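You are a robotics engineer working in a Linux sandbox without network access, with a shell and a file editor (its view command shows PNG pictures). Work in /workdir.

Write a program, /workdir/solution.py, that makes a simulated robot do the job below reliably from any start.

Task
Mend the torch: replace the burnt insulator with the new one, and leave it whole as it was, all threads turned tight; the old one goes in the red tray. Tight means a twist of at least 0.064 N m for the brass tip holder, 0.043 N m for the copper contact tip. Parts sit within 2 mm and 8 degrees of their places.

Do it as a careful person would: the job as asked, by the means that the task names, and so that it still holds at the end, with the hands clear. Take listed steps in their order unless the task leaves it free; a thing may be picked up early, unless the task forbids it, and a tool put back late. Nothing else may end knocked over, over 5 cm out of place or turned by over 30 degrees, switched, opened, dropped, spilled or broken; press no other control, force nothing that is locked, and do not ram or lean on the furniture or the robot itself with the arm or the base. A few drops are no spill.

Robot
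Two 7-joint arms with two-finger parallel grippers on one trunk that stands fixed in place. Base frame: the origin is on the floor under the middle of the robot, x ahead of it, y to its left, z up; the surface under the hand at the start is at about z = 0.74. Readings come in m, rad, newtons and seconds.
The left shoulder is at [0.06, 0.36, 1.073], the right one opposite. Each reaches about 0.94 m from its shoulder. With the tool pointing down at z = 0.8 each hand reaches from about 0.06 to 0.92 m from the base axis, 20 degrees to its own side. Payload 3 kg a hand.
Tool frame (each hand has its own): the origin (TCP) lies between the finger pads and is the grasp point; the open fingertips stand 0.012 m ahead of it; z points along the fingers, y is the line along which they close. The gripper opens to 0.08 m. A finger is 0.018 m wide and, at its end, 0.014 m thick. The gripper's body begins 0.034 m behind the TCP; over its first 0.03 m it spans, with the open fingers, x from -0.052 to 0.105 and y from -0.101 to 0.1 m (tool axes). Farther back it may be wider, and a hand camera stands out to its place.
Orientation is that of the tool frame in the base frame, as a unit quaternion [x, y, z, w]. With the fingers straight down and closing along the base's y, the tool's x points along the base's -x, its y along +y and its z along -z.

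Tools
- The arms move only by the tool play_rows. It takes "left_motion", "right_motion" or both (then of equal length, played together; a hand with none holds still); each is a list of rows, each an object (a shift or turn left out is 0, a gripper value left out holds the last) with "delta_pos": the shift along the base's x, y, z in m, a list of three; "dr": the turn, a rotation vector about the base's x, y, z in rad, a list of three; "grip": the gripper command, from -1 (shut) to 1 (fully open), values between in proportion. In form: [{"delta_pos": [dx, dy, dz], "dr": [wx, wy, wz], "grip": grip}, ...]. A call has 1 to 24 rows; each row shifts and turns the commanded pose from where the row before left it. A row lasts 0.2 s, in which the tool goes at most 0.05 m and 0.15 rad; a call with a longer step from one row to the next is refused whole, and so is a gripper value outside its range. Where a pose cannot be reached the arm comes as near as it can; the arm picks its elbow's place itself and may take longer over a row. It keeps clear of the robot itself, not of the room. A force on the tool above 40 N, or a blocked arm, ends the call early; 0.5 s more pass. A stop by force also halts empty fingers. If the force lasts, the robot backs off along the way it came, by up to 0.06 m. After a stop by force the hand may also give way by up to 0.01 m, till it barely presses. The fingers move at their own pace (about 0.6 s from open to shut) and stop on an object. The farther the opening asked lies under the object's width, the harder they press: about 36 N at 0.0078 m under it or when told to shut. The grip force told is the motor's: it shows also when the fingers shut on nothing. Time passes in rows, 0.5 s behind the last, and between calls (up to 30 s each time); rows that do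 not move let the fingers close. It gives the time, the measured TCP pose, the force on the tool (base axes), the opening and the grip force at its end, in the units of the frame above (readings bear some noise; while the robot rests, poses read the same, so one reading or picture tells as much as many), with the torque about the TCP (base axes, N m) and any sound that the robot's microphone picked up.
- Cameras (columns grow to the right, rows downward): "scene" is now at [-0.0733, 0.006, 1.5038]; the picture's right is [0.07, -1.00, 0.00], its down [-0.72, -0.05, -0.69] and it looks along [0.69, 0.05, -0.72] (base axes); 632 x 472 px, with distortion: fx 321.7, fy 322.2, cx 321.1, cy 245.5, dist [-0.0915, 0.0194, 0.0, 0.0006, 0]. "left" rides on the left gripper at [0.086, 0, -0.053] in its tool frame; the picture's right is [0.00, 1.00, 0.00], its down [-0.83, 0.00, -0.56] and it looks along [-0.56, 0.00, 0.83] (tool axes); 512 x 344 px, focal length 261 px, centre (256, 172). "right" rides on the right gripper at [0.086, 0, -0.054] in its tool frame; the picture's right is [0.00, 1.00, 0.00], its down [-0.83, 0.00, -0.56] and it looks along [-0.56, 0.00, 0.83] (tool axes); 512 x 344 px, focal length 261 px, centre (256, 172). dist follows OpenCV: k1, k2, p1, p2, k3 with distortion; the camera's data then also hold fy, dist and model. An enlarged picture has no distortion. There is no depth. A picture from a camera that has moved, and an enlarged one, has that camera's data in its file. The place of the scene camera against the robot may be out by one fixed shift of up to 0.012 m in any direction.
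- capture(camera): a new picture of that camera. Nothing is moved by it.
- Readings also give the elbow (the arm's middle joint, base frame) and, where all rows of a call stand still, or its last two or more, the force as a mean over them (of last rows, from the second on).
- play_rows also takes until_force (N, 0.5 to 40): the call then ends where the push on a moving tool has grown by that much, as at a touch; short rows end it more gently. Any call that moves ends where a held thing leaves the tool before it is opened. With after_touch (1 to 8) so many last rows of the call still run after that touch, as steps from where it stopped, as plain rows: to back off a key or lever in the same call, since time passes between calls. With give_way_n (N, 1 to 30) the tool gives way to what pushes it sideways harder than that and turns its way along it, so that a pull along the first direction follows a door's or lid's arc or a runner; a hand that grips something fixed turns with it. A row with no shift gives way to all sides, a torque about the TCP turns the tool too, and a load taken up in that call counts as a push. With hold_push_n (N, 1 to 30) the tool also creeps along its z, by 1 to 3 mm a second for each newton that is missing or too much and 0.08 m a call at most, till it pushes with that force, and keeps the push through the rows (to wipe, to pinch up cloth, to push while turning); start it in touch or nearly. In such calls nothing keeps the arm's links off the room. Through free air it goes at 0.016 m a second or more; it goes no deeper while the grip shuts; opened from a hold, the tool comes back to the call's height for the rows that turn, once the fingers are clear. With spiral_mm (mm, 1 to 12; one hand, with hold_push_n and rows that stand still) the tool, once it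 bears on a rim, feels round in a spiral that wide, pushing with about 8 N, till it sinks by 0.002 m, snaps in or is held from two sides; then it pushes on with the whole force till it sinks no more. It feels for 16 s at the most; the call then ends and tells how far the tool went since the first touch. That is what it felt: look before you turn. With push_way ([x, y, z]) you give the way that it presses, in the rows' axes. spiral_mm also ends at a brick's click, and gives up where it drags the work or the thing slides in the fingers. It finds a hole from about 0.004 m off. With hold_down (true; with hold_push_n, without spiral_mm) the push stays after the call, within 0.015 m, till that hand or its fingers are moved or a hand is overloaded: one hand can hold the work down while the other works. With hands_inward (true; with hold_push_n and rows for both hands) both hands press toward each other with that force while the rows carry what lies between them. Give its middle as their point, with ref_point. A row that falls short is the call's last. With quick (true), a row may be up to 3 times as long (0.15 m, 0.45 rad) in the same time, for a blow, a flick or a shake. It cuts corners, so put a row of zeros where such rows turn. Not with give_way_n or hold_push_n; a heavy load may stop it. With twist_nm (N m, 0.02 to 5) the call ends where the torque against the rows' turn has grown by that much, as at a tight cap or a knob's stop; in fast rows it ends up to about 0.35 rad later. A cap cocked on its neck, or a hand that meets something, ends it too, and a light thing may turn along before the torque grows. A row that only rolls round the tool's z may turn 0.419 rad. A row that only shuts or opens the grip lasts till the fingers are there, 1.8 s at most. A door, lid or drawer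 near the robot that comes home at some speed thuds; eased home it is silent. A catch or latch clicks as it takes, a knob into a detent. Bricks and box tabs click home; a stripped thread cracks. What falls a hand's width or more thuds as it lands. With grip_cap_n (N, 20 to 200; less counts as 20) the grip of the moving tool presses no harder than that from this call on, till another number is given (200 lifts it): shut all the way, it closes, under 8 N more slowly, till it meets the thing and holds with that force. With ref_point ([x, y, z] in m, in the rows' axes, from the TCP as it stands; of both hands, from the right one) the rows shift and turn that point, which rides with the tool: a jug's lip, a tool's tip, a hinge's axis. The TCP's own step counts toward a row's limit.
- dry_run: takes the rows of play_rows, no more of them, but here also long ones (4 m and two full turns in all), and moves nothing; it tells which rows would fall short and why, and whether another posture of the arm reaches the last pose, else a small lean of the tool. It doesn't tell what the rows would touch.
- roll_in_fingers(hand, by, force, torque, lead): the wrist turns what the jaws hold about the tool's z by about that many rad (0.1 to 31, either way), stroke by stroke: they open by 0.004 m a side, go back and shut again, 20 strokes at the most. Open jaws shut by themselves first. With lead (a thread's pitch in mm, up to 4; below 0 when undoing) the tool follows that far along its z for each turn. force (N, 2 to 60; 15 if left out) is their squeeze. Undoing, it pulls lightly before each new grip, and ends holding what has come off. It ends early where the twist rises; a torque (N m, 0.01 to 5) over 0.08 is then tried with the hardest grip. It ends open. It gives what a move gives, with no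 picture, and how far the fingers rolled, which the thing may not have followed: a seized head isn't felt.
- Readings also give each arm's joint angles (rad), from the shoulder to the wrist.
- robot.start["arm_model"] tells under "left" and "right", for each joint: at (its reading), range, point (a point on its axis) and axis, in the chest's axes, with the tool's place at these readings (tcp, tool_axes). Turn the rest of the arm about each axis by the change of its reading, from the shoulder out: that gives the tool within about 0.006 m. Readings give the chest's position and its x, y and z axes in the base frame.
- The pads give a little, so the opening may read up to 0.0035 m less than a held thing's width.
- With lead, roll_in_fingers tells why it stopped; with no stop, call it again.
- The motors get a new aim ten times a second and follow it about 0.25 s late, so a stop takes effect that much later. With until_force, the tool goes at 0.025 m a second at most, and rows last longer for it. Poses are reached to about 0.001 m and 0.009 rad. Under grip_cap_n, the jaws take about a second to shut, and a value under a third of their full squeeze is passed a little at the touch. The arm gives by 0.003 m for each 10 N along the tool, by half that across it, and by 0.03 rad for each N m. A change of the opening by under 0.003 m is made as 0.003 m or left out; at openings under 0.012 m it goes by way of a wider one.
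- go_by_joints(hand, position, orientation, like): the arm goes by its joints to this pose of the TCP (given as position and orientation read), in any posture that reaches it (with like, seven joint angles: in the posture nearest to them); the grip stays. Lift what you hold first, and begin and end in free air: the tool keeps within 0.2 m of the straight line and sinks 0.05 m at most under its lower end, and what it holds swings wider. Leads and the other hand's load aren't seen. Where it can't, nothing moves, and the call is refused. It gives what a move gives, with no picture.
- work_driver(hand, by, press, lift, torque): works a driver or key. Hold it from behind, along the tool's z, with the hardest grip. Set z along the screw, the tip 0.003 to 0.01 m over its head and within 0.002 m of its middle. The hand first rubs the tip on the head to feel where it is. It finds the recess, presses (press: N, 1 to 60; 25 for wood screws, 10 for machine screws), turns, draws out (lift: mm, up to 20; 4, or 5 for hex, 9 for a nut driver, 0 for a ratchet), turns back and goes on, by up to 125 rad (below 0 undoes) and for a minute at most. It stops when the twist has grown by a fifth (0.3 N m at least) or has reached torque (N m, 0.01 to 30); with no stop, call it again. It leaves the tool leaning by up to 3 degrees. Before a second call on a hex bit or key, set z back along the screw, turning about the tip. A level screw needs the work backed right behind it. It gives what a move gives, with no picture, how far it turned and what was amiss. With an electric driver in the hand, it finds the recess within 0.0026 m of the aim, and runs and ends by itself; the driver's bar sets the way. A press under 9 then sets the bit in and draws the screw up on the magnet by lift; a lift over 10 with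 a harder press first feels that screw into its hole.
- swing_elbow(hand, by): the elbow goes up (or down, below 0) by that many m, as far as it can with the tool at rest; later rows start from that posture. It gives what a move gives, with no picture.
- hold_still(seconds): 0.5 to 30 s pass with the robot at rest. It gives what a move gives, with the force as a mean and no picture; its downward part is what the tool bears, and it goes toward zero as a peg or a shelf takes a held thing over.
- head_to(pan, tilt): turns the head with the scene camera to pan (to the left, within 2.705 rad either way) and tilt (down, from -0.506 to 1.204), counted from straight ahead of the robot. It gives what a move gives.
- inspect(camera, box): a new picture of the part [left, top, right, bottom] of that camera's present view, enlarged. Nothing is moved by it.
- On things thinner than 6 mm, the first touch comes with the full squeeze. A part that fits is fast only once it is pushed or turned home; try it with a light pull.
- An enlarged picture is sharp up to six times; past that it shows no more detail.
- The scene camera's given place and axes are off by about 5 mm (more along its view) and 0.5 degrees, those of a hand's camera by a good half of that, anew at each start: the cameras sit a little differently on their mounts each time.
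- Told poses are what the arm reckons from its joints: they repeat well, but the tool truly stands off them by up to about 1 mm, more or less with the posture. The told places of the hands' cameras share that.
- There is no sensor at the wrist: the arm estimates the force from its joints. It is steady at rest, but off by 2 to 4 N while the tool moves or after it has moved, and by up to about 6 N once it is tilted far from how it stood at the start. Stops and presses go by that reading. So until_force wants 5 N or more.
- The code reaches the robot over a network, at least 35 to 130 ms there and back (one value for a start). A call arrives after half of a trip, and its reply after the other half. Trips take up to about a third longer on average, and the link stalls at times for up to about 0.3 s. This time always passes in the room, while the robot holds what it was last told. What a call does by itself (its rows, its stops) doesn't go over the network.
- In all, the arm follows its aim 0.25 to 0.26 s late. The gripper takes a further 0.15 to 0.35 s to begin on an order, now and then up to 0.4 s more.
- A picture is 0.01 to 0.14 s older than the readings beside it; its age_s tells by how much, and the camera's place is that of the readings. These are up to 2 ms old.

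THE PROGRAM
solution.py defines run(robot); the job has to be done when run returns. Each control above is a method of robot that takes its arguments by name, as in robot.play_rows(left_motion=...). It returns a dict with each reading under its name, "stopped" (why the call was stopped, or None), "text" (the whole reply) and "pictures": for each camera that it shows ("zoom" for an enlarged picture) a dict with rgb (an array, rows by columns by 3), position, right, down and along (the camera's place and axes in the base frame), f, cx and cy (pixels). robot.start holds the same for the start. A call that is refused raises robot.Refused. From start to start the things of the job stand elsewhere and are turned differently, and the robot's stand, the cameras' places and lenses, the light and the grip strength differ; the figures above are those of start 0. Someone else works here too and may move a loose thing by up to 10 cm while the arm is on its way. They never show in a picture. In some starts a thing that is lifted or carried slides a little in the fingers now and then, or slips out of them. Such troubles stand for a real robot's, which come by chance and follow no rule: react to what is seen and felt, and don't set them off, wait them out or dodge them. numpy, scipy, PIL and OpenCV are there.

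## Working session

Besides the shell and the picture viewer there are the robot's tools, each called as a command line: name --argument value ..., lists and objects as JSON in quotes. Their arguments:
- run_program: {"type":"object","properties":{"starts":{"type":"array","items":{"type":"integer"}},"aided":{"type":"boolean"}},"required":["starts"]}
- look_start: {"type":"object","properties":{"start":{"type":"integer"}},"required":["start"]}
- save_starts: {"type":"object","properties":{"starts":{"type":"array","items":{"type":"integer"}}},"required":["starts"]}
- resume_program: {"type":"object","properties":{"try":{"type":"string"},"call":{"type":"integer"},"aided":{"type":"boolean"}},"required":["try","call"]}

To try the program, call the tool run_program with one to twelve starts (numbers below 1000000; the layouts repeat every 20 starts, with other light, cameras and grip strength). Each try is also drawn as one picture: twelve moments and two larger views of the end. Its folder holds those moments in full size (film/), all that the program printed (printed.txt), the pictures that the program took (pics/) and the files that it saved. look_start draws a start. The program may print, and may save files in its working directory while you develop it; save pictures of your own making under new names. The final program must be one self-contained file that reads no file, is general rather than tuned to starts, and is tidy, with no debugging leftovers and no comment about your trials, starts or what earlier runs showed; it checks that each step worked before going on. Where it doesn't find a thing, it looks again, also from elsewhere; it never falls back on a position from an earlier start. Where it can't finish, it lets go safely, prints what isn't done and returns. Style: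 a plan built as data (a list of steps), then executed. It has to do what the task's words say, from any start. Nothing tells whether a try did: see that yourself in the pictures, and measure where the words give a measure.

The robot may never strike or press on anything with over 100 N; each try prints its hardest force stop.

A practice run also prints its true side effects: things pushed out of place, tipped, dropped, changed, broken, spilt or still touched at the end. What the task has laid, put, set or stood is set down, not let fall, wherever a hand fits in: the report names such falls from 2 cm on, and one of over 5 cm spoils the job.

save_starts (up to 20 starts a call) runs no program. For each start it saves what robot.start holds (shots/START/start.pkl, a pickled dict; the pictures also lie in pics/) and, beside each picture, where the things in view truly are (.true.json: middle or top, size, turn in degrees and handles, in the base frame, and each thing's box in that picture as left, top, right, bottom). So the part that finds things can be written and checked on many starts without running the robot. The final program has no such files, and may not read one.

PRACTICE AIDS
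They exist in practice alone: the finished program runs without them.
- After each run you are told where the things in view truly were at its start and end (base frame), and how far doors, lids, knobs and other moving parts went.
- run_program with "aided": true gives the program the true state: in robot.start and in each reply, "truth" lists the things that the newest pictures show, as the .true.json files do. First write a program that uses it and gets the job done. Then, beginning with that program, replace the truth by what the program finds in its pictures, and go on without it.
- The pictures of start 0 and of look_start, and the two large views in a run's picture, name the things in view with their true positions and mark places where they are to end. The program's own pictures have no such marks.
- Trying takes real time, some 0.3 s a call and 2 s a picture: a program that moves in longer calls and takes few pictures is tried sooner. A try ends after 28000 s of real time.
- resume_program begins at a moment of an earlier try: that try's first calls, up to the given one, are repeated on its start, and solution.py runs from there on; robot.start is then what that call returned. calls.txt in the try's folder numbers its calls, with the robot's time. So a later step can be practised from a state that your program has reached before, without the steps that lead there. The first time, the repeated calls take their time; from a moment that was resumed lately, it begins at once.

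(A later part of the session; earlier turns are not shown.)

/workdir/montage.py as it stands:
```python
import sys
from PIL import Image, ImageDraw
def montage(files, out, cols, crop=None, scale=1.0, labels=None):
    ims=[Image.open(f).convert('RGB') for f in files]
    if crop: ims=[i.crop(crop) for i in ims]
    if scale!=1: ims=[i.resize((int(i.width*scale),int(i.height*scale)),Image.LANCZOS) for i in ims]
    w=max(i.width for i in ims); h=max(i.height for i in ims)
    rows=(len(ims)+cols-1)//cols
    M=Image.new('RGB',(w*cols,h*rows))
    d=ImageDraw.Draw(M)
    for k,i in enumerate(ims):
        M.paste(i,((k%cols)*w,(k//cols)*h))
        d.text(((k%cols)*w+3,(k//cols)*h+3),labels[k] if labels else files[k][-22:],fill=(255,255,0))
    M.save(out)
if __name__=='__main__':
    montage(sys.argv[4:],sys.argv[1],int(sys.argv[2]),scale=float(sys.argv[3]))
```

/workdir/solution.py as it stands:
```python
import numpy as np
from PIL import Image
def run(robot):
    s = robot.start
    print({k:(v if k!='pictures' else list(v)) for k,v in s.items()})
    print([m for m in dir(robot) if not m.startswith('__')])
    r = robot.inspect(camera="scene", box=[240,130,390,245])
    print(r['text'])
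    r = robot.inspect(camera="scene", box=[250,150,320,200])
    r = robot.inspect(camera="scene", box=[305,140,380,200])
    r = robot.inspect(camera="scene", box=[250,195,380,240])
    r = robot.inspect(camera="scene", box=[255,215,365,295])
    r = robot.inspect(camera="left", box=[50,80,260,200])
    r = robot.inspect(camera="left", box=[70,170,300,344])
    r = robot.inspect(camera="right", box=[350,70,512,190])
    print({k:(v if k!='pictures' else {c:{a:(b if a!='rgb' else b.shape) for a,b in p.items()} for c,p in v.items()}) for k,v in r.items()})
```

View /workdir/pics/m_scene.png

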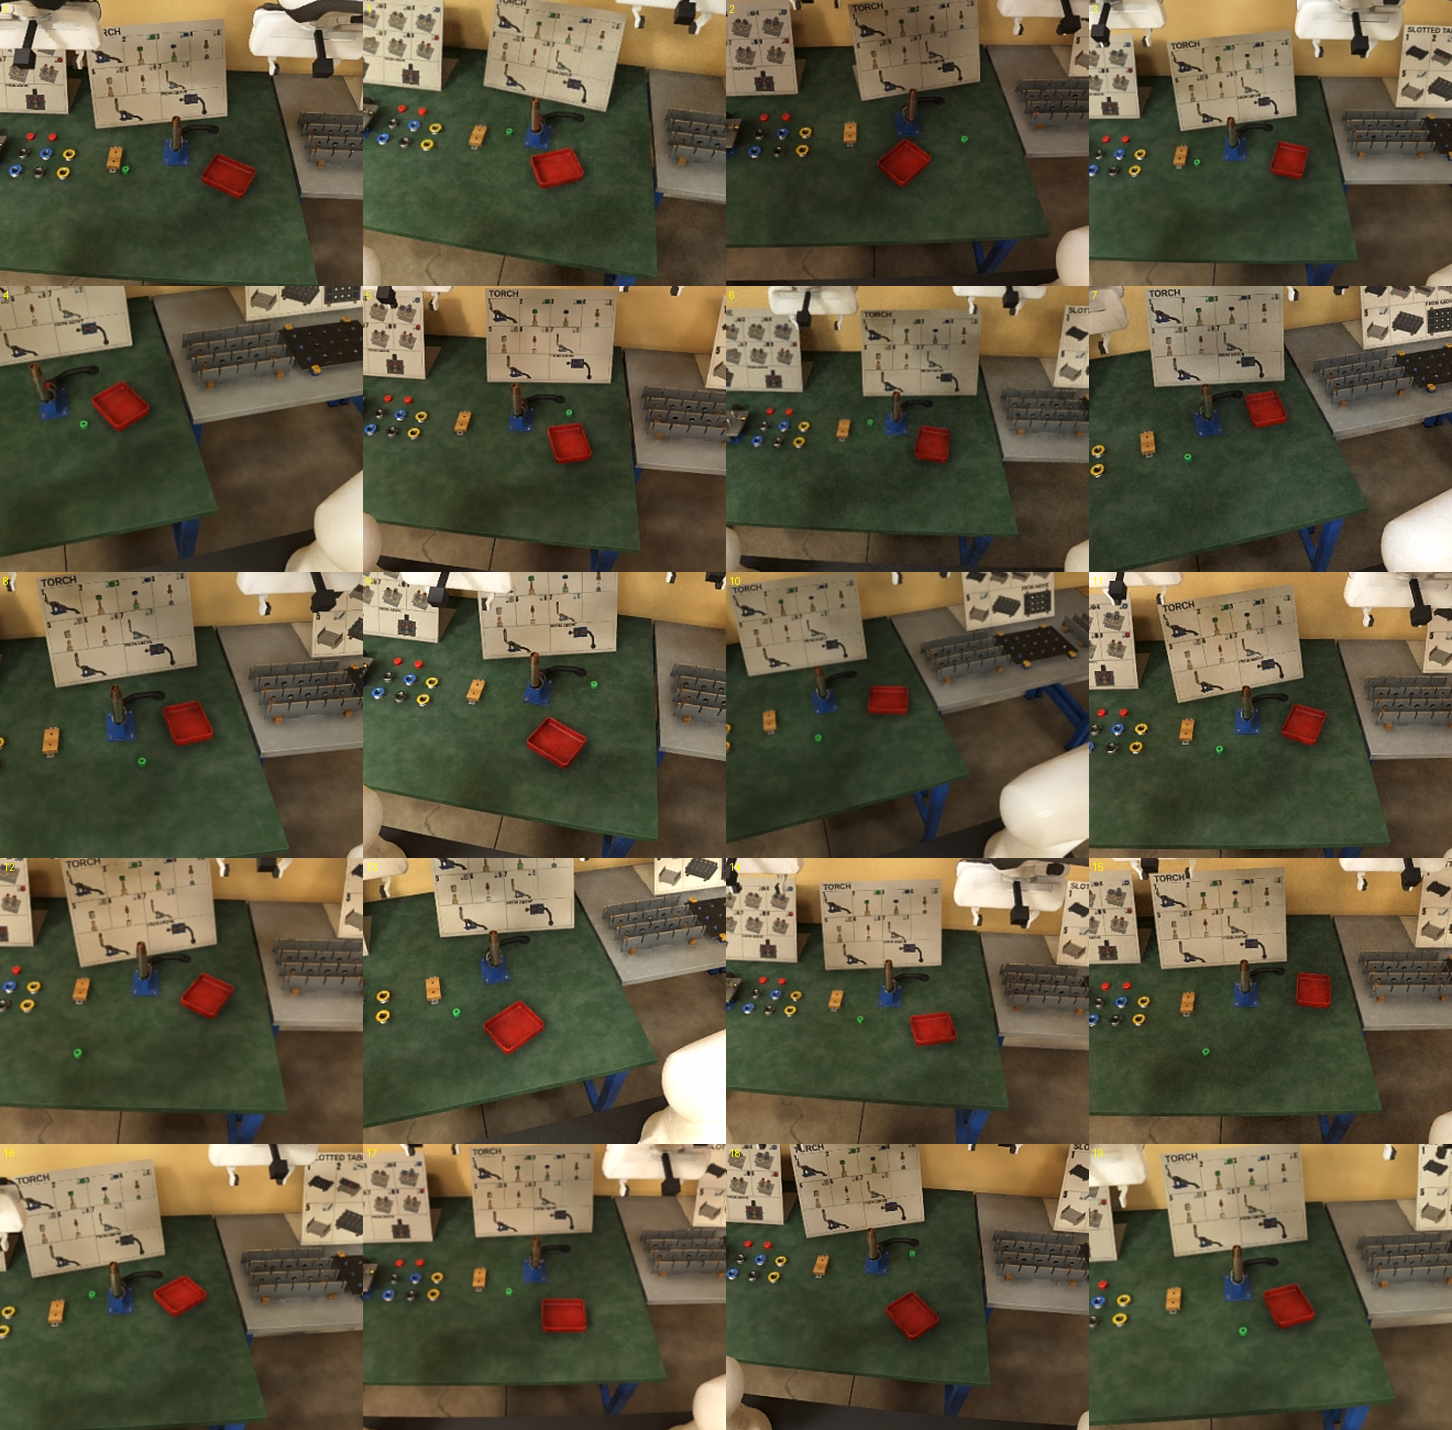

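```bash
cd /workdir && cat > devlib.py <<'EOF'
import numpy as np, math, pickle
from scipy.spatial.transform import Rotation as Rot
np.set_printoptions(precision=4, suppress=True, linewidth=160)
DOWN = np.array([[-1.,0,0],[0,1,0],[0,0,-1]])
def down(yaw=0.0):
    return Rot.from_euler('z', yaw).as_matrix() @ DOWN
def grip_of(w): return float(np.clip(w/0.04-1,-1,1))
class Bot:
    def __init__(s, robot):
        s.r=robot; s.last=dict(robot.start)
    def upd(s, r):
        s.last.update(r); s.rep=r; return r
    def pos(s,h): return np.array(s.last[h+'_position'],float)
    def R(s,h): return Rot.from_quat(s.last[h+'_orientation']).as_matrix()
    def st(s,h,tag=''):
        l=s.last
        e=Rot.from_matrix(s.R(h)@DOWN.T).as_rotvec()
        print(f"{tag:14s} t={l['time_s']} p={s.pos(h)} rv={np.round(e,3)} F={l[h+'_contact_force']} T={l[h+'_wrist_torque']} o={l[h+'_opening']} g={l[h+'_grasp_force']} stop={l.get('stopped')}")
    def extra(s):
        known=('time_s','left_','right_','chest','head pan')
        print('   >>',[x for x in s.rep['text'].split('\n') if not x.startswith(known)])
    def rows(s,h,rows,**k):
        return s.upd(s.r.play_rows(**{h+'_motion':rows},**k))
    def move(s,h,p=None,R=None,grip=None,step=0.04,rstep=0.14,**k):
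        dp=np.zeros(3) if p is None else np.array(p,float)-s.pos(h)
        dr=np.zeros(3) if R is None else Rot.from_matrix(R@s.R(h).T).as_rotvec()
        n=max(1,math.ceil(np.linalg.norm(dp)/step),math.ceil(np.linalg.norm(dr)/rstep))
        row={'delta_pos':(dp/n).tolist(),'dr':(dr/n).tolist()}
        if grip is not None: row['grip']=grip
        while n>0:
            r=s.rows(h,[row]*min(n,24),**k); n-=24
            if r['stopped']: break
        return r
    def goto(s,h,p,R=None,grip=None,**k):
        r=s.move(h,p,R,grip,**k)
        if not r['stopped'] and np.linalg.norm(s.pos(h)-p)>0.0002: r=s.move(h,p,R)
        return r
    def shift(s,h,d,step=0.04,**k):
        return s.move(h,s.pos(h)+np.array(d),step=step,**k)
    def grip(s,h,w,**k):
        return s.rows(h,[{'grip':grip_of(w)}],**k)
    def zoom(s,cam,pt,half):
        """enlarged picture around a 3d point; half = half width in m"""
        c=s.cam(cam)
        d=np.array(pt)-c['position']; z=d@c['along']
        u=c['cx']+c['f']*(d@c['right'])/z; v=c['cy']+c['f']*(d@c['down'])/z
        hw=c['f']*half/z; W,H=(632,472) if cam=='scene' else (512,344)
        hh=hw*H/W
        u=np.clip(u,hw,W-hw); v=np.clip(v,hh,H-hh)
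        r=s.r.inspect(camera=cam,box=[int(u-hw),int(v-hh),int(u+hw),int(v+hh)])
        s.truth=r.get('truth')
        return r['pictures']['zoom']
    def cam(s,cam):
        if cam=='scene': return dict(position=np.array([-0.0733,0.006,1.5038]),right=np.array([0.0659,-0.9978,0]),down=np.array([-0.7226,-0.0477,-0.6896]),along=np.array([0.6881,0.0455,-0.7242]),f=321.7,cx=321.1,cy=245.5)
        R=s.R(cam)
        return dict(position=s.pos(cam)+R@[0.086,0,-0.0535],right=R@[0,1,0],down=R@[-0.8264,0,-0.563],along=R@[-0.563,0,0.8264],f=260.8,cx=256,cy=172)
    def tr(s):
        for t in (s.truth or []):
            if 'roller' not in t['name'] and 'rib' not in t['name'] and 'axle' not in t['name']: print('     ',t)
EOF
cat > mk.sh <<'EOF'
#!/bin/bash
# builds solution.py from devlib + an experiment read from stdin
cat /workdir/devlib.py - > /workdir/solution.py
EOF
chmod +x mk.sh
./mk.sh <<'EOF'
def run(robot):
    b=Bot(robot); h='left'
    A=np.array([0.55,0.02])
    b.move(h,[*A,0.98],down()); b.st(h,'above'); b.extra(); print(list(b.rep.get('pictures',{})))
    b.goto(h,[*A,0.98],down()); b.st(h,'above')
    b.zoom(h,[*A,0.92],0.06)
    b.goto(h,[*A,0.918],down()); b.st(h,'at')
    b.grip(h,0.0); b.st(h,'shut'); b.extra()
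    b.zoom(h,[*A,0.92],0.06)
    for i in range(8):
        b.shift(h,[0,0,0.002]); b.st(h,'pull'); b.extra()
    b.shift(h,[0,0,0.02],step=0.005); b.st(h,'pull'); b.extra()
    b.shift(h,[0,0,0.085],step=0.01); b.st(h,'pull'); b.extra()
    b.zoom('scene',[*A,0.92],0.14); b.tr()
    P=np.array([0.44,0.12])
    b.goto(h,[*P,b.pos(h)[2]],down()); b.st(h,'over')
    b.goto(h,[*P,0.74+0.068+0.005],down()); b.st(h,'near')
    b.shift(h,[0,0,-0.01],step=0.002,until_force=5); b.st(h,'touch'); b.extra()
    b.grip(h,0.05); b.st(h,'open'); b.extra()
    b.shift(h,[0,0,0.17]); 
    b.goto(h,[*A,0.98],down()); b.st(h,'above')
    b.zoom(h,[*A,0.90],0.06); b.tr()
    b.goto(h,[A[0]-0.05,A[1],0.92],down()); b.st(h,'side')
    b.zoom(h,[*A,0.90],0.06); b.tr()
    b.zoom('scene',[*A,0.90],0.14); b.tr()
EOF
```

```text
(no output)
```

run_program --starts '[0]' --aided true

```text
start 0: the program ran to its end; ended at 32 s after 33 calls; force stops 0; side effects: none; picture: runs/003_start0/film.png
truly, at the start (base frame, m): new insulator middle [0.547, 0.158, 0.746], turned 47.0 degrees; copper contact tip middle [0.55, 0.02, 0.927], turned -90.0 degrees; silver nozzle middle [0.55, 0.02, 0.897], turned -90.0 degrees; mig scrap top [0.537, -0.125, 0.744], turned 152.0 degrees; red tray middle [0.537, -0.125, 0.752], turned 152.0 degrees; grooved yellow roller middle [0.525, 0.33, 0.746], turned -90.0 degrees; grooved yellow roller middle [0.593, 0.33, 0.746], turned -90.0 degrees; plain black roller middle [0.525, 0.4, 0.746], turned -90.0 degrees
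truly, at the end (base frame, m): new insulator middle [0.547, 0.158, 0.746], turned 47.0 degrees; blue spacer ring middle [0.55, 0.02, 0.884], turned -90.0 degrees; copper contact tip middle [0.55, 0.02, 0.927], turned -90.0 degrees; silver nozzle middle [0.44, 0.121, 0.787], turned -90.0 degrees; burnt insulator middle [0.55, 0.02, 0.874], turned -90.0 degrees; mig scrap top [0.537, -0.125, 0.744], turned 152.0 degrees; red tray middle [0.537, -0.125, 0.752], turned 152.0 degrees; torch leaflet middle [0.843, 0.087, 0.873], turned -79.0 degrees; grooved yellow roller middle [0.525, 0.33, 0.746], turned -90.0 degrees; grooved yellow roller middle [0.593, 0.33, 0.746], turned -90.0 degrees; plain black roller middle [0.525, 0.4, 0.746], turned -90.0 degrees; grooved blue roller middle [0.593, 0.4, 0.746], turned -90.0 degrees; red axle cap middle [0.661, 0.4, 0.746], turned -90.0 degrees
, 0.012], 'yaw': 47.0, 'tilt': 0, 'foot_top_z': [0.74, 0.752]}
      {'name': 'blue spacer ring', 'centre': [0.55, 0.02, 0.884], 'size': [0.018, 0.017, 0.008], 'yaw': -90.0, 'tilt': 0, 'foot_top_z': [0.88, 0.888]}
      {'name': 'white gas diffuser', 'centre': [0.55, 0.02, 0.908], 'size': [0.018, 0.017, 0.02], 'yaw': -90.0, 'tilt': 0, 'foot_top_z': [0.898, 0.918]}
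      {'name': 'brass tip holder', 'centre': [0.55, 0.02, 0.903], 'size': [0.018, 0.018, 0.03], 'yaw': -90.0, 'tilt': 0, 'foot_top_z': [0.888, 0.918]}
      {'name': 'copper contact tip', 'centre': [0.55, 0.02, 0.927], 'size': [0.014, 0.012, 0.03], 'yaw': -90.0, 'tilt': 0, 'foot_top_z': [0.912, 0.942]}
      {'name': 'silver nozzle', 'centre': [0.44, 0.121, 0.787], 'size': [0.025, 0.025, 0.094], 'yaw': -90.0, 'tilt': 0, 'foot_top_z': [0.74, 0.834]}
      {'name': 'burnt insulator', 'centre': [0.55, 0.02, 0.874], 'size': [0.018, 0.017, 0.012], 'yaw': -90.0, 'tilt': 0, 'foot_top_z': [0.868, 0.88]}
      {'name': 'mig scrap', 'top': [0.537, -0.125, 0.744], 'size': [0.094, 0.114], 'yaw': 152.0}
      {'name': 'red tray', 'centre': [0.537, -0.125, 0.752], 'size': [0.1, 0.12, 0.025], 'yaw': 152.0, 'tilt': 0, 'foot_top_z': [0.74, 0.765]}
      {'name': 'torch leaflet', 'centre': [0.843, 0.087, 0.873], 'size': [0.42, 0.193, 0.265], 'yaw': -79.0, 'tilt': 0, 'foot_top_z': [0.74, 1.005]}
      {'name': 'new insulator', 'centre': [0.547, 0.158, 0.746], 'size': [0.018, 0.017, 0.012], 'yaw': 47.0, 'tilt': 0, 'foot_top_z': [0.74, 0.752]}
      {'name': 'blue spacer ring', 'centre': [0.55, 0.02, 0.884], 'size': [0.018, 0.017, 0.008], 'yaw': -90.0, 'tilt': 0, 'foot_top_z': [0.88, 0.888]}
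      {'name': 'copper contact tip', 'centre': [0.55, 0.02, 0.927], 'size': [0.014, 0.012, 0.03], 'yaw': -90.0, 'tilt': 0, 'foot_top_z': [0.912, 0.942]}
      {'name': 'silver nozzle', 'centre': [0.44, 0.121, 0.787], 'size': [0.025, 0.025, 0.094], 'yaw': -90.0, 'tilt': 0, 'foot_top_z': [0.74, 0.834]}
      {'name': 'burnt insulator', 'centre': [0.55, 0.02, 0.874], 'size': [0.018, 0.017, 0.012], 'yaw': -90.0, 'tilt': 0, 'foot_top_z': [0.868, 0.88]}
      {'name': 'mig scrap', 'top': [0.537, -0.125, 0.744], 'size': [0.094, 0.114], 'yaw': 152.0}
      {'name': 'red tray', 'centre': [0.537, -0.125, 0.752], 'size': [0.1, 0.12, 0.025], 'yaw': 152.0, 'tilt': 0, 'foot_top_z': [0.74, 0.765]}
      {'name': 'torch leaflet', 'centre': [0.843, 0.087, 0.873], 'size': [0.42, 0.193, 0.265], 'yaw': -79.0, 'tilt': 0, 'foot_top_z': [0.74, 1.005]}
```

```bash
cd /workdir && grep -v "{'name'" runs/003_start0/printed.txt | grep -v '>> \[\]' ; ls runs/003_start0/pics | grep png; python3 montage.py pics/m.png 3 0.85 runs/003_start0/pics/*zoom.png
```

```text
above          t=2.2 p=[0.5503 0.0189 0.9803] rv=[0.002 0.    0.   ] F=[-0.3, 0.2, -0.3] T=[-0.11, -0.04, -0.02] o=0.0801 g=0.0 stop=None
   >> ["left joints allow a turn about the tool's z of: [4.887, -1.396]"]
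[]
above          t=3.7 p=[0.5498 0.0206 0.9796] rv=[0. 0. 0.] F=[0.2, -0.7, -0.7] T=[0.07, -0.06, -0.08] o=0.0801 g=0.0 stop=None
at             t=5.5 p=[0.5499 0.0196 0.9174] rv=[0. 0. 0.] F=[1.7, 0.7, -0.8] T=[-0.03, 0.13, -0.09] o=0.0801 g=0.1 stop=None
shut           t=6.9 p=[0.5499 0.0198 0.9175] rv=[0. 0. 0.] F=[1.8, 0.8, -1.2] T=[-0.09, 0.13, -0.08] o=0.0249 g=36.2 stop=None
   >> ["left joints allow a turn about the tool's z of: [4.887, -1.396]"]
pull           t=7.7 p=[0.5499 0.0198 0.9175] rv=[0. 0. 0.] F=[2.6, 0.1, -5.9] T=[-0.12, 0.09, -0.06] o=0.0249 g=35.9 stop=None
   >> ["left joints allow a turn about the tool's z of: [4.887, -1.396]"]
pull           t=8.5 p=[0.5499 0.0199 0.9175] rv=[ 0.    -0.002  0.   ] F=[2.7, -0.2, -12.1] T=[-0.14, 0.07, -0.08] o=0.0249 g=36.0 stop=None
   >> ["left joints allow a turn about the tool's z of: [4.887, -1.396]"]
pull           t=9.2 p=[0.5499 0.02   0.9179] rv=[-0.002  0.    -0.002] F=[2.5, -0.1, -16.8] T=[-0.16, 0.08, -0.08] o=0.0249 g=36.0 stop=None
   >> ["left joints allow a turn about the tool's z of: [4.887, -1.396]"]
pull           t=10.0 p=[0.5499 0.0198 0.9205] rv=[ 0.     0.    -0.002] F=[1.4, -0.8, -16.6] T=[0.03, 0.01, -0.05] o=0.0249 g=36.3 stop=None
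   >> ["left joints allow a turn about the tool's z of: [4.887, -1.396]"]
pull           t=10.8 p=[0.5502 0.0197 0.9284] rv=[ 0.002  0.002 -0.002] F=[-1.6, 0.3, -6.5] T=[0.12, 0.16, -0.17] o=0.0249 g=36.0 stop=None
   >> ["left joints allow a turn about the tool's z of: [4.887, -1.396]"]
pull           t=11.5 p=[0.5507 0.0193 0.9312] rv=[0.002 0.    0.   ] F=[-1.2, 2.0, -3.4] T=[0.02, 0.17, -0.17] o=0.0249 g=36.2 stop=None
   >> ["left joints allow a turn about the tool's z of: [4.887, -1.396]", 'heard: pop']
pull           t=12.3 p=[0.5507 0.0193 0.9339] rv=[ 0.    -0.004  0.   ] F=[-0.6, 2.1, -2.2] T=[0.0, 0.15, -0.17] o=0.0249 g=35.3 stop=None
   >> ["left joints allow a turn about the tool's z of: [4.887, -1.396]"]
pull           t=13.1 p=[0.5503 0.0201 0.9343] rv=[ 0.    -0.002  0.   ] F=[1.4, -0.3, -1.4] T=[0.04, 0.01, -0.14] o=0.0249 g=35.6 stop=None
   >> ["left joints allow a turn about the tool's z of: [4.887, -1.396]"]
pull           t=14.6 p=[0.5501 0.0194 0.9537] rv=[0. 0. 0.] F=[2.6, 0.2, -1.8] T=[0.05, 0.16, -0.21] o=0.0249 g=35.7 stop=None
   >> ["left joints allow a turn about the tool's z of: [4.887, -1.396]"]
pull           t=17.0 p=[0.5498 0.02   1.0384] rv=[0. 0. 0.] F=[2.0, 0.9, -2.2] T=[-0.1, 0.19, -0.2] o=0.0249 g=36.0 stop=None
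   >> ["left joints allow a turn about the tool's z of: [4.363, -1.396]"]
over           t=20.1 p=[0.4407 0.1201 1.0384] rv=[0. 0. 0.] F=[1.6, 1.3, -2.7] T=[-0.17, -0.05, -0.11] o=0.0249 g=35.6 stop=None
near           t=22.8 p=[0.4402 0.1199 0.8123] rv=[ 0.     0.    -0.002] F=[0.4, 1.4, -1.7] T=[-0.03, 0.03, 0.01] o=0.0249 g=36.2 stop=None
touch          t=24.5 p=[0.4405 0.1199 0.8077] rv=[ 0.     0.    -0.002] F=[0.8, 0.8, -1.6] T=[-0.13, 0.02, -0.02] o=0.0249 g=36.2 stop=stopped in row 6 (left hand): the force on the tool changed by as much as was asked; the commanded pose now lies on the row's line, as far along as the tool got
   >> ["left joints allow a turn about the tool's z of: [5.061, -2.269]", "stopped in row 6 (left hand): the force on the tool changed by as much as was asked; the commanded pose now lies on the row's line, as far along as the tool got"]
open           t=26.7 p=[0.4401 0.1209 0.8076] rv=[ 0.     0.    -0.002] F=[1.3, 0.7, -2.3] T=[-0.05, 0.01, -0.12] o=0.0498 g=0.1 stop=None
   >> ["left joints allow a turn about the tool's z of: [5.061, -2.269]"]
above          t=30.4 p=[0.5501 0.0198 0.9794] rv=[ 0.006 -0.006  0.   ] F=[1.0, 0.9, 0.6] T=[-0.08, 0.03, -0.05] o=0.0498 g=0.1 stop=None
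side           t=32.2 p=[0.5    0.0203 0.9202] rv=[ 0.004  0.004 -0.008] F=[2.1, 0.7, 0.7] T=[-0.01, 0.02, -0.11] o=0.0498 g=0.0 stop=None
000_left.png
000_right.png
000_scene.png
004_zoom.png
009_zoom.png
022_zoom.png
034_zoom.png
037_zoom.png
038_zoom.png
```

View /workdir/pics/m.png

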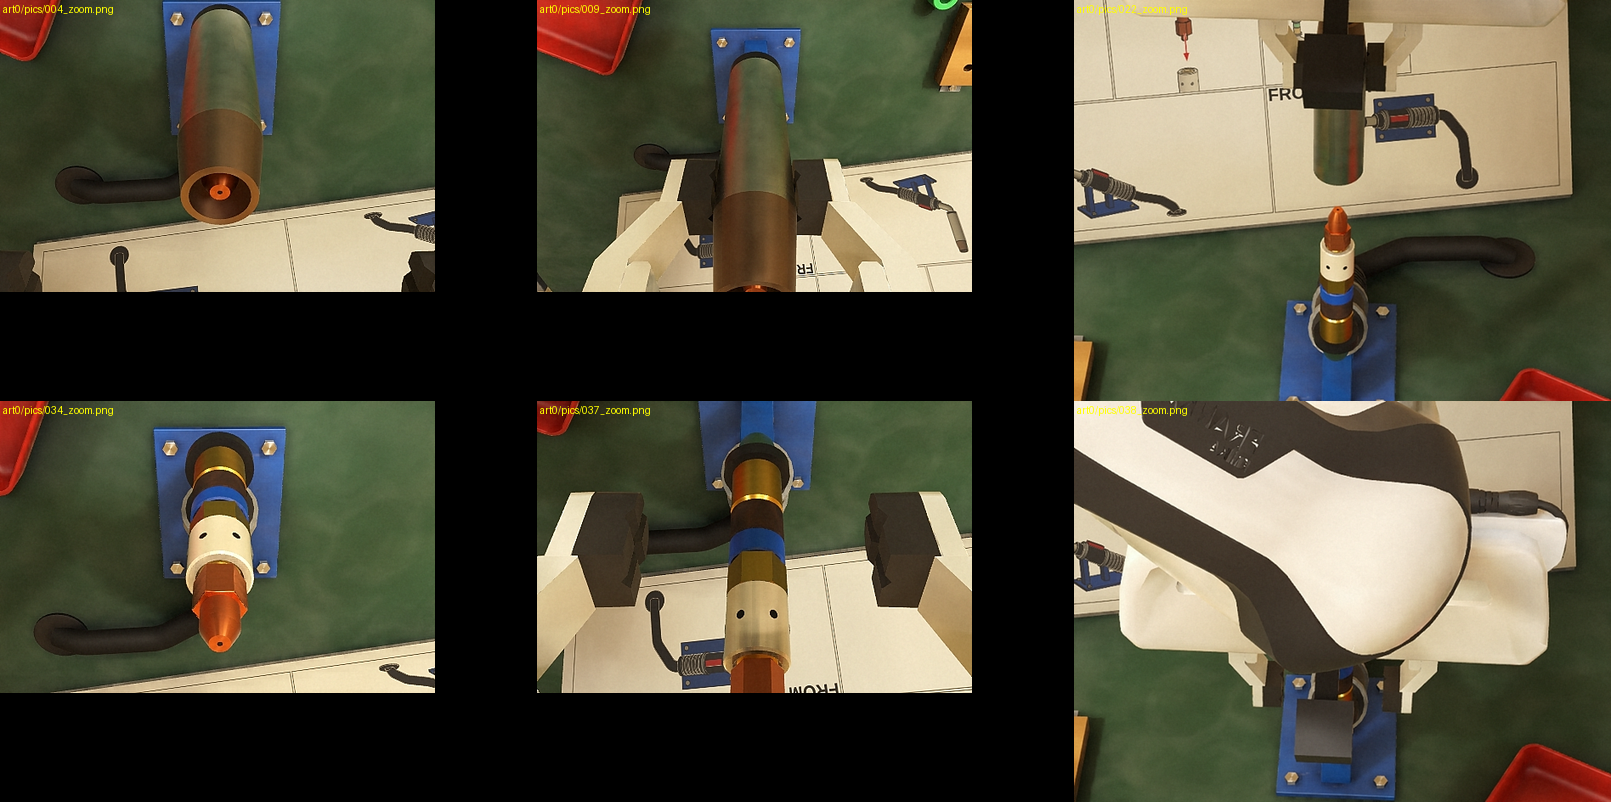

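```bash
cd /workdir && tail -8 runs/003_start0/calls.txt && ./mk.sh <<'EOF'
def run(robot):
    b=Bot(robot); h='left'
    A=np.array([0.55,0.02])
    b.st(h,'start')
    b.goto(h,[A[0]-0.05,A[1],0.97],down()); b.st(h,'up')
    for i in range(5):
        b.move(h,[*A,0.97],down()); b.st(h,'above')
    b.grip(h,0.03)
    for i in range(3):
        b.move(h,[*A,0.931],down()); b.st(h,'at')
    b.zoom(h,[*A,0.925],0.035)
    b.grip(h,0.0); b.st(h,'shut')
    b.zoom(h,[*A,0.925],0.035)
    for k in range(3):
        b.upd(robot.roll_in_fingers(hand=h,by=-6.28,force=20,lead=-1.0)); b.st(h,'roll'); b.extra()
        b.zoom(h,[*A,0.925],0.035); print([ (t['centre'],t['yaw'],t['foot_top_z']) for t in b.truth if 'tip' in t['name']])
EOF
```

```text
26 28.2 s play_rows
27 29.6 s play_rows
28 30.4 s play_rows
29 30.4 s inspect
30 31.4 s play_rows
31 32.2 s play_rows
32 32.2 s inspect
33 32.3 s inspect
```

resume_program --try "runs/003_start0" --call 31 --aided true

```text
start 0: the program ran to its end; ended at 141 s after 20 calls; force stops 0; side effects: none; picture: runs/004_start0/film.png
truly, at the start (base frame, m): new insulator middle [0.547, 0.158, 0.746], turned 47.0 degrees; copper contact tip middle [0.55, 0.02, 0.927], turned -90.0 degrees; silver nozzle middle [0.55, 0.02, 0.897], turned -90.0 degrees; mig scrap top [0.537, -0.125, 0.744], turned 152.0 degrees; red tray middle [0.537, -0.125, 0.752], turned 152.0 degrees; grooved yellow roller middle [0.525, 0.33, 0.746], turned -90.0 degrees; grooved yellow roller middle [0.593, 0.33, 0.746], turned -90.0 degrees; plain black roller middle [0.525, 0.4, 0.746], turned -90.0 degrees
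truly, at the end (base frame, m): new insulator middle [0.547, 0.158, 0.746], turned 47.0 degrees; blue spacer ring middle [0.55, 0.02, 0.884], turned -90.0 degrees; white gas diffuser middle [0.55, 0.02, 0.908], turned -90.0 degrees; brass tip holder middle [0.55, 0.02, 0.903], turned -90.0 degrees; copper contact tip middle [0.55, 0.02, 0.93], turned -90.0 degrees; silver nozzle middle [0.44, 0.121, 0.787], turned -90.0 degrees; burnt insulator middle [0.55, 0.02, 0.874], turned -90.0 degrees; mig scrap top [0.537, -0.125, 0.744], turned 152.0 degrees; red tray middle [0.537, -0.125, 0.752], turned 152.0 degrees; torch leaflet middle [0.843, 0.087, 0.873], turned -79.0 degrees; grooved yellow roller middle [0.525, 0.33, 0.746], turned -90.0 degrees; grooved yellow roller middle [0.593, 0.33, 0.746], turned -90.0 degrees; plain black roller middle [0.525, 0.4, 0.746], turned -90.0 degrees; grooved blue roller middle [0.593, 0.4, 0.746], turned -90.0 degrees; red axle cap middle [0.661, 0.4, 0.746], turned -90.0 degrees
start          t=32.2 p=[0.5004 0.0201 0.9202] rv=[ 0.004  0.004 -0.008] F=[2.1, 0.7, 0.7] T=[-0.01, 0.02, -0.11] o=0.0498 g=0.0 stop=None
up             t=34.1 p=[0.5004 0.02   0.97  ] rv=[0.002 0.002 0.   ] F=[1.9, 0.4, -1.4] T=[-0.03, 0.23, -0.1] o=0.0498 g=0.1 stop=None
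above          t=35.1 p=[0.5501 0.0203 0.9704] rv=[0.002 0.004 0.   ] F=[0.6, -0.1, -0.9] T=[-0.02, -0.02, -0.02] o=0.0498 g=0.1 stop=None
above          t=35.8 p=[0.5501 0.0193 0.9702] rv=[-0.006 -0.008  0.   ] F=[0.4, -0.6, -1.0] T=[0.09, -0.09, -0.13] o=0.0498 g=0.1 stop=None
above          t=36.6 p=[0.5501 0.0203 0.97  ] rv=[0.004 0.004 0.   ] F=[0.4, -0.7, 0.4] T=[0.03, -0.02, -0.09] o=0.0498 g=0.0 stop=None
above          t=37.4 p=[0.5502 0.0202 0.9702] rv=[0.004 0.004 0.   ] F=[0.4, -0.7, 0.4] T=[0.03, -0.02, -0.09] o=0.0498 g=0.1 stop=None
above          t=38.1 p=[0.5502 0.0194 0.9694] rv=[-0.006 -0.006  0.   ] F=[0.8, -0.5, 0.1] T=[0.11, 0.01, -0.11] o=0.0498 g=0.1 stop=None
at             t=40.3 p=[0.5489 0.0202 0.9314] rv=[0.004 0.004 0.   ] F=[2.8, 0.3, -0.7] T=[0.15, 0.18, -0.1] o=0.03 g=0.0 stop=None
at             t=41.0 p=[0.5508 0.0204 0.931 ] rv=[-0.004 -0.008  0.   ] F=[4.1, 0.1, -1.1] T=[-0.06, 0.31, -0.05] o=0.03 g=0.0 stop=None
at             t=41.8 p=[0.5499 0.0196 0.9307] rv=[-0.006  0.004  0.   ] F=[3.9, 0.9, -1.2] T=[-0.12, 0.37, -0.02] o=0.03 g=0.1 stop=None
shut           t=43.1 p=[0.5501 0.0199 0.9309] rv=[0.004 0.004 0.002] F=[4.1, 2.1, -0.8] T=[-0.09, 0.35, -0.06] o=0.0126 g=36.1 stop=None
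roll           t=75.0 p=[0.55  0.02  0.932] rv=[-0.01   0.008 -0.002] F=[1.0, -1.6, 0.8] T=[0.21, 0.07, -0.08] o=0.0219 g=0.1 stop=None
   >> ['fingers rolled: -6.283', 'strokes: 3']
[([0.55, 0.02, 0.903], -90.0, [0.888, 0.918]), ([0.55, 0.02, 0.928], -90.0, [0.913, 0.943])]
roll           t=107.6 p=[0.5502 0.0202 0.9334] rv=[-0.018  0.006 -0.006] F=[3.2, -0.1, -2.5] T=[0.03, 0.19, -0.12] o=0.0219 g=0.0 stop=None
   >> ['fingers rolled: -6.283', 'strokes: 3']
[([0.55, 0.02, 0.903], -90.0, [0.888, 0.918]), ([0.55, 0.02, 0.929], -90.0, [0.914, 0.944])]
roll           t=140.7 p=[0.5496 0.02   0.9344] rv=[-0.022  0.006 -0.01 ] F=[1.1, 0.2, -1.8] T=[-0.06, 0.04, -0.19] o=0.0219 g=0.1 stop=None
   >> ['fingers rolled: -6.283', 'strokes: 3']
[([0.55, 0.02, 0.903], -90.0, [0.888, 0.918]), ([0.55, 0.02, 0.93], -90.0, [0.915, 0.945])]
```

```bash
cd /workdir; ls runs/004_start0/pics | grep png; python3 montage.py pics/m.png 3 1 runs/004_start0/pics/*zoom.png; cat runs/004_start0/calls.txt | tail -22
```

```text
051_zoom.png
053_zoom.png
056_zoom.png
059_zoom.png
062_zoom.png
30 31.4 s play_rows
31 32.2 s play_rows
32 33.3 s play_rows
33 34.1 s play_rows
34 35.1 s play_rows
35 35.8 s play_rows
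36 36.6 s play_rows
37 37.4 s play_rows
38 38.1 s play_rows
39 39.5 s play_rows
40 40.3 s play_rows
41 41.0 s play_rows
42 41.8 s play_rows
43 41.9 s inspect
44 43.1 s play_rows
45 43.1 s inspect
46 75.0 s roll_in_fingers
47 75.1 s inspect
48 107.6 s roll_in_fingers
49 107.6 s inspect
50 140.7 s roll_in_fingers
51 140.8 s inspect
```

View /workdir/pics/m.png

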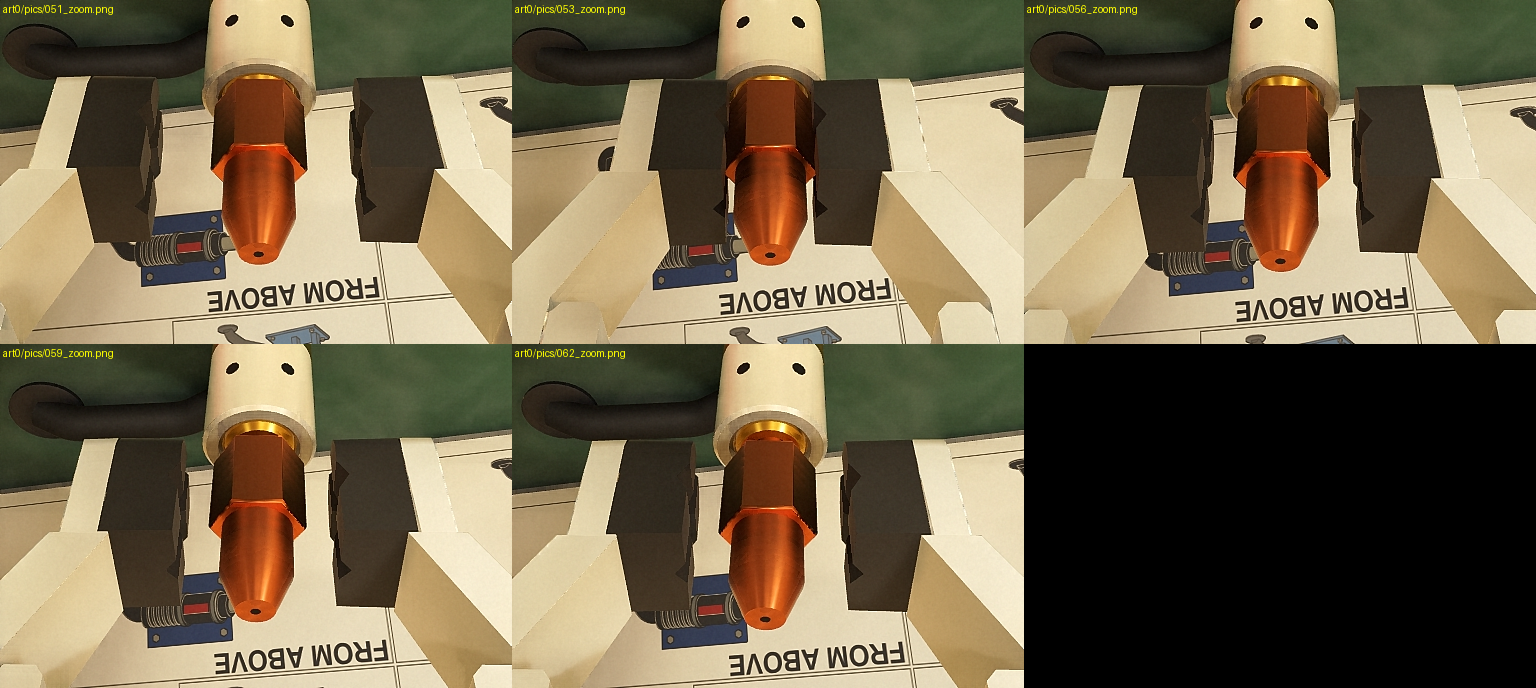

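```bash
cd /workdir && ./mk.sh <<'EOF'
def run(robot):
    b=Bot(robot); h='left'
    cp=b.pos(h).copy(); cR=b.R(h).copy()
    def cmd(p,R,tail=0,step=0.04,tag=''):
        nonlocal cp,cR
        dp=np.array(p)-cp; dr=Rot.from_matrix(R@cR.T).as_rotvec()
        n=max(1,math.ceil(np.linalg.norm(dp)/step),math.ceil(np.linalg.norm(dr)/0.14))
        b.rows(h,[{'delta_pos':(dp/n).tolist(),'dr':(dr/n).tolist()}]*n+[{'delta_pos':[0,0,0]}]*tail)
        cp=np.array(p,float); cR=R
        print(f"{tag:10s} t={b.last['time_s']} e={np.round((b.pos(h)-cp)*1000,1)} er={np.round(Rot.from_matrix(b.R(h)@cR.T).as_rotvec()*1000,0)} F={b.last[h+'_contact_force']}")
    P=np.array([0.45,0.05,0.97])
    cmd(P,down(),tag='go')
    for i in range(3): cmd(P,down(),tag='zero')
    cmd(P,down(),tail=10,tag='zero10')
    b.upd(robot.hold_still(seconds=3)); cmd(P,down(),tag='held')
    for i in range(6):
        P=P+[0.0003,0,0]; cmd(P,down(),tag='x+.3')
    for i in range(6):
        P=P+[-0.0003,0,0]; cmd(P,down(),tag='x-.3')
    for i in range(4):
        P=P+[0,0.0003,0]; cmd(P,down(),tag='y+.3')
    for i in range(4):
        P=P+[0,-0.0003,0]; cmd(P,down(),tag='y-.3')
    for i in range(5):
        P=P+[0,0,-0.002]; cmd(P,down(),tag='z-2')
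    for i in range(3):
        P=P+[0,0,-0.01]; cmd(P,down(),step=0.001,tag='z-10slow')
    for i in range(3):
        P=P+[0,0,0.01]; cmd(P,down(),step=0.001,tag='z+10slow')
    for i in range(2):
        P=P+[0,0,-0.04]; cmd(P,down(),tag='z-40')
        P=P+[0,0,0.04]; cmd(P,down(),tag='z+40')
    for a in (0.5,1,1.3,0,-1,-2,-3,-4,-3,-2,-1,0):
        cmd(P,down(a),tag=f'yaw{a}')
    print(b.last['left_joint angles'],b.last['left_orientation'])
EOF
```

```text
(no output)
```

run_program --starts '[0]' --aided true

```text
start 0: the program ran to its end; ended at 75 s after 54 calls; force stops 0; side effects: none; picture: runs/005_start0/film.png
truly, at the start (base frame, m): new insulator middle [0.547, 0.158, 0.746], turned 47.0 degrees; copper contact tip middle [0.55, 0.02, 0.927], turned -90.0 degrees; silver nozzle middle [0.55, 0.02, 0.897], turned -90.0 degrees; mig scrap top [0.537, -0.125, 0.744], turned 152.0 degrees; red tray middle [0.537, -0.125, 0.752], turned 152.0 degrees; grooved yellow roller middle [0.525, 0.33, 0.746], turned -90.0 degrees; grooved yellow roller middle [0.593, 0.33, 0.746], turned -90.0 degrees; plain black roller middle [0.525, 0.4, 0.746], turned -90.0 degrees
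truly, at the end (base frame, m): new insulator middle [0.547, 0.158, 0.746], turned 47.0 degrees; copper contact tip middle [0.55, 0.02, 0.927], turned -90.0 degrees; silver nozzle middle [0.55, 0.02, 0.897], turned -90.0 degrees; mig scrap top [0.537, -0.125, 0.744], turned 152.0 degrees; red tray middle [0.537, -0.125, 0.752], turned 152.0 degrees; grooved yellow roller middle [0.525, 0.33, 0.746], turned -90.0 degrees; grooved yellow roller middle [0.593, 0.33, 0.746], turned -90.0 degrees; torch leaflet middle [0.843, 0.087, 0.873], turned -79.0 degrees; plain black roller middle [0.525, 0.4, 0.746], turned -90.0 degrees; grooved blue roller middle [0.593, 0.4, 0.746], turned -90.0 degrees
, 0.7]
y+.3       t=22.1 e=[ 0.3 -0.5  0.2] er=[0. 0. 0.] F=[1.0, 1.2, 0.6]
y+.3       t=22.8 e=[0.1 0.2 0.2] er=[ 0. -2.  0.] F=[1.0, 1.3, 0.2]
y+.3       t=23.6 e=[ 0.1 -0.1  0.2] er=[0. 0. 0.] F=[1.0, 1.4, 0.2]
y-.3       t=24.4 e=[0.1 0.2 0.2] er=[0. 0. 0.] F=[0.9, 1.4, 0.3]
y-.3       t=25.1 e=[0.1 0.5 0.2] er=[ 0.  0. -2.] F=[1.1, 1.4, 0.3]
y-.3       t=25.9 e=[ 0.1 -0.3  0.2] er=[ 0.  0. -2.] F=[0.7, 1.6, 0.6]
y-.3       t=26.7 e=[0.1 0.1 0.2] er=[0. 0. 0.] F=[0.7, 1.5, 0.7]
z-2        t=27.4 e=[0.  0.  0.1] er=[ 0.  0. -2.] F=[0.1, 1.4, 0.8]
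z-2        t=28.2 e=[ 0.2 -0.1 -0.3] er=[ 0.  0. -2.] F=[0.8, 1.4, 0.1]
z-2        t=29.0 e=[ 0.2 -0.2  0.4] er=[0. 0. 0.] F=[1.6, 1.3, 0.0]
z-2        t=29.7 e=[0.  0.  0.3] er=[ 0.  0. -2.] F=[2.2, 1.1, 1.0]
z-2        t=30.5 e=[0.1 0.  0. ] er=[ 0.  0. -2.] F=[1.2, 1.0, 0.1]
z-10slow   t=33.3 e=[0.2 0.1 0.2] er=[ 0.  0. -2.] F=[1.3, 0.9, -0.3]
z-10slow   t=36.0 e=[ 0.4 -0.1  0.6] er=[0. 0. 0.] F=[0.3, 1.9, -0.8]
z-10slow   t=38.8 e=[-0.1 -0.3  0.4] er=[ 0.  0. -2.] F=[1.7, 0.0, -1.4]
z+10slow   t=41.5 e=[-0.1  0.2  0.2] er=[ 0. -2. -2.] F=[2.5, -0.1, -2.9]
z+10slow   t=44.3 e=[0.5 0.3 0.3] er=[0. 0. 0.] F=[2.4, 1.1, -2.0]
z+10slow   t=47.1 e=[0.  0.1 0.2] er=[ 0.  0. -2.] F=[2.3, 2.0, -1.3]
z-40       t=48.0 e=[-0.6  0.1 -0.4] er=[ 0.  0. -2.] F=[1.8, 2.3, -0.7]
z+40       t=49.0 e=[-0.1  0.4 -0.3] er=[0. 0. 0.] F=[-0.8, 2.0, -3.0]
z-40       t=50.0 e=[ 0.2  0.  -0.3] er=[ 0.  0. -2.] F=[2.4, 1.7, -2.0]
z+40       t=50.9 e=[-0.4  0.3  0. ] er=[ 0. -2.  0.] F=[1.5, 0.8, -1.5]
yaw0.5     t=52.3 e=[-0.3  0.4  0.1] er=[ 0. -2.  1.] F=[2.7, 1.5, 0.5]
yaw1       t=53.7 e=[-0.4  0.5  0.1] er=[ 4. -3. -1.] F=[1.3, 0.1, -2.6]
yaw1.3     t=54.8 e=[-0.4  0.4  0.1] er=[ 3. -0.  3.] F=[0.4, 0.7, -1.5]
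yaw0       t=57.4 e=[-0.3  0.4  0. ] er=[ 0. -2. -4.] F=[2.3, 0.9, -1.3]
yaw-1      t=59.6 e=[-0.2  0.4  0. ] er=[ 0.  0. -6.] F=[1.2, 0.9, -0.3]
yaw-2      t=61.7 e=[-0.1  0.4  0. ] er=[ 2.  1. -1.] F=[1.0, 1.2, -1.9]
yaw-3      t=63.9 e=[-0.1  0.2 -0.1] er=[ 4. -4.  1.] F=[1.7, -1.1, -1.8]
yaw-4      t=66.1 e=[-0.1  0.1 -0.3] er=[ 0. -4.  0.] F=[1.2, 1.4, -0.5]
yaw-3      t=68.2 e=[ 0.1  0.4 -0.1] er=[-2.  2.  1.] F=[1.1, -1.0, 0.6]
yaw-2      t=70.4 e=[-0.1  0.2 -0.1] er=[-4. -0.  2.] F=[1.6, 1.1, 1.4]
yaw-1      t=72.5 e=[ 0.3  0.2 -0.2] er=[-5.  3.  3.] F=[1.1, 1.6, -2.7]
yaw0       t=74.7 e=[-0.6  0.4 -0.3] er=[-4. -4.  0.] F=[0.6, 3.4, 0.7]
[0.278, 0.007, 0.394, 2.377, -0.002, 0.752, 0.672] [0.0, 1.0, -0.002, 0.002]
```

```bash
cd /workdir && head -14 runs/005_start0/printed.txt
```

```text
go         t=2.0 e=[-0.1 -0.6  0.3] er=[4. 0. 0.] F=[0.6, 1.0, 0.8]
zero       t=2.7 e=[-0.5  0.4 -0.1] er=[ 0. -2.  0.] F=[0.3, 1.0, 0.8]
zero       t=3.5 e=[-0.5  0.4 -0.1] er=[0. 0. 0.] F=[0.4, 1.0, 0.8]
zero       t=4.2 e=[-0.6  0.4 -0.2] er=[0. 0. 0.] F=[0.3, 1.0, 0.7]
zero10     t=7.0 e=[-0.6  0.4 -0.1] er=[0. 0. 0.] F=[0.4, 1.0, 0.7]
held       t=11.4 e=[-0.6  0.4 -0.2] er=[0. 0. 0.] F=[0.4, 1.0, 0.7]
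x+.3       t=12.1 e=[0.3 0.3 0. ] er=[ 0.  0. -2.] F=[0.7, 0.7, 1.2]
x+.3       t=12.9 e=[-0.   0.2  0.1] er=[ 0.  0. -2.] F=[0.6, 0.7, 1.2]
x+.3       t=13.7 e=[-0.3  0.2  0.1] er=[0. 0. 0.] F=[0.7, 0.7, 1.2]
x+.3       t=14.4 e=[0.1 0.2 0. ] er=[0. 0. 0.] F=[0.5, 0.9, 0.9]
x+.3       t=15.2 e=[-0.4  0.   0.2] er=[ 0.  0. -2.] F=[0.5, 0.9, 1.0]
x+.3       t=15.9 e=[0.3 0.3 0.1] er=[0. 0. 0.] F=[0.7, 1.2, 0.8]
x-.3       t=16.7 e=[0.6 0.2 0.2] er=[ 0.  0. -2.] F=[0.7, 1.3, 0.7]
x-.3       t=17.5 e=[-0.2  0.2  0.1] er=[ 0. -2. -2.] F=[0.6, 1.1, 0.5]
```

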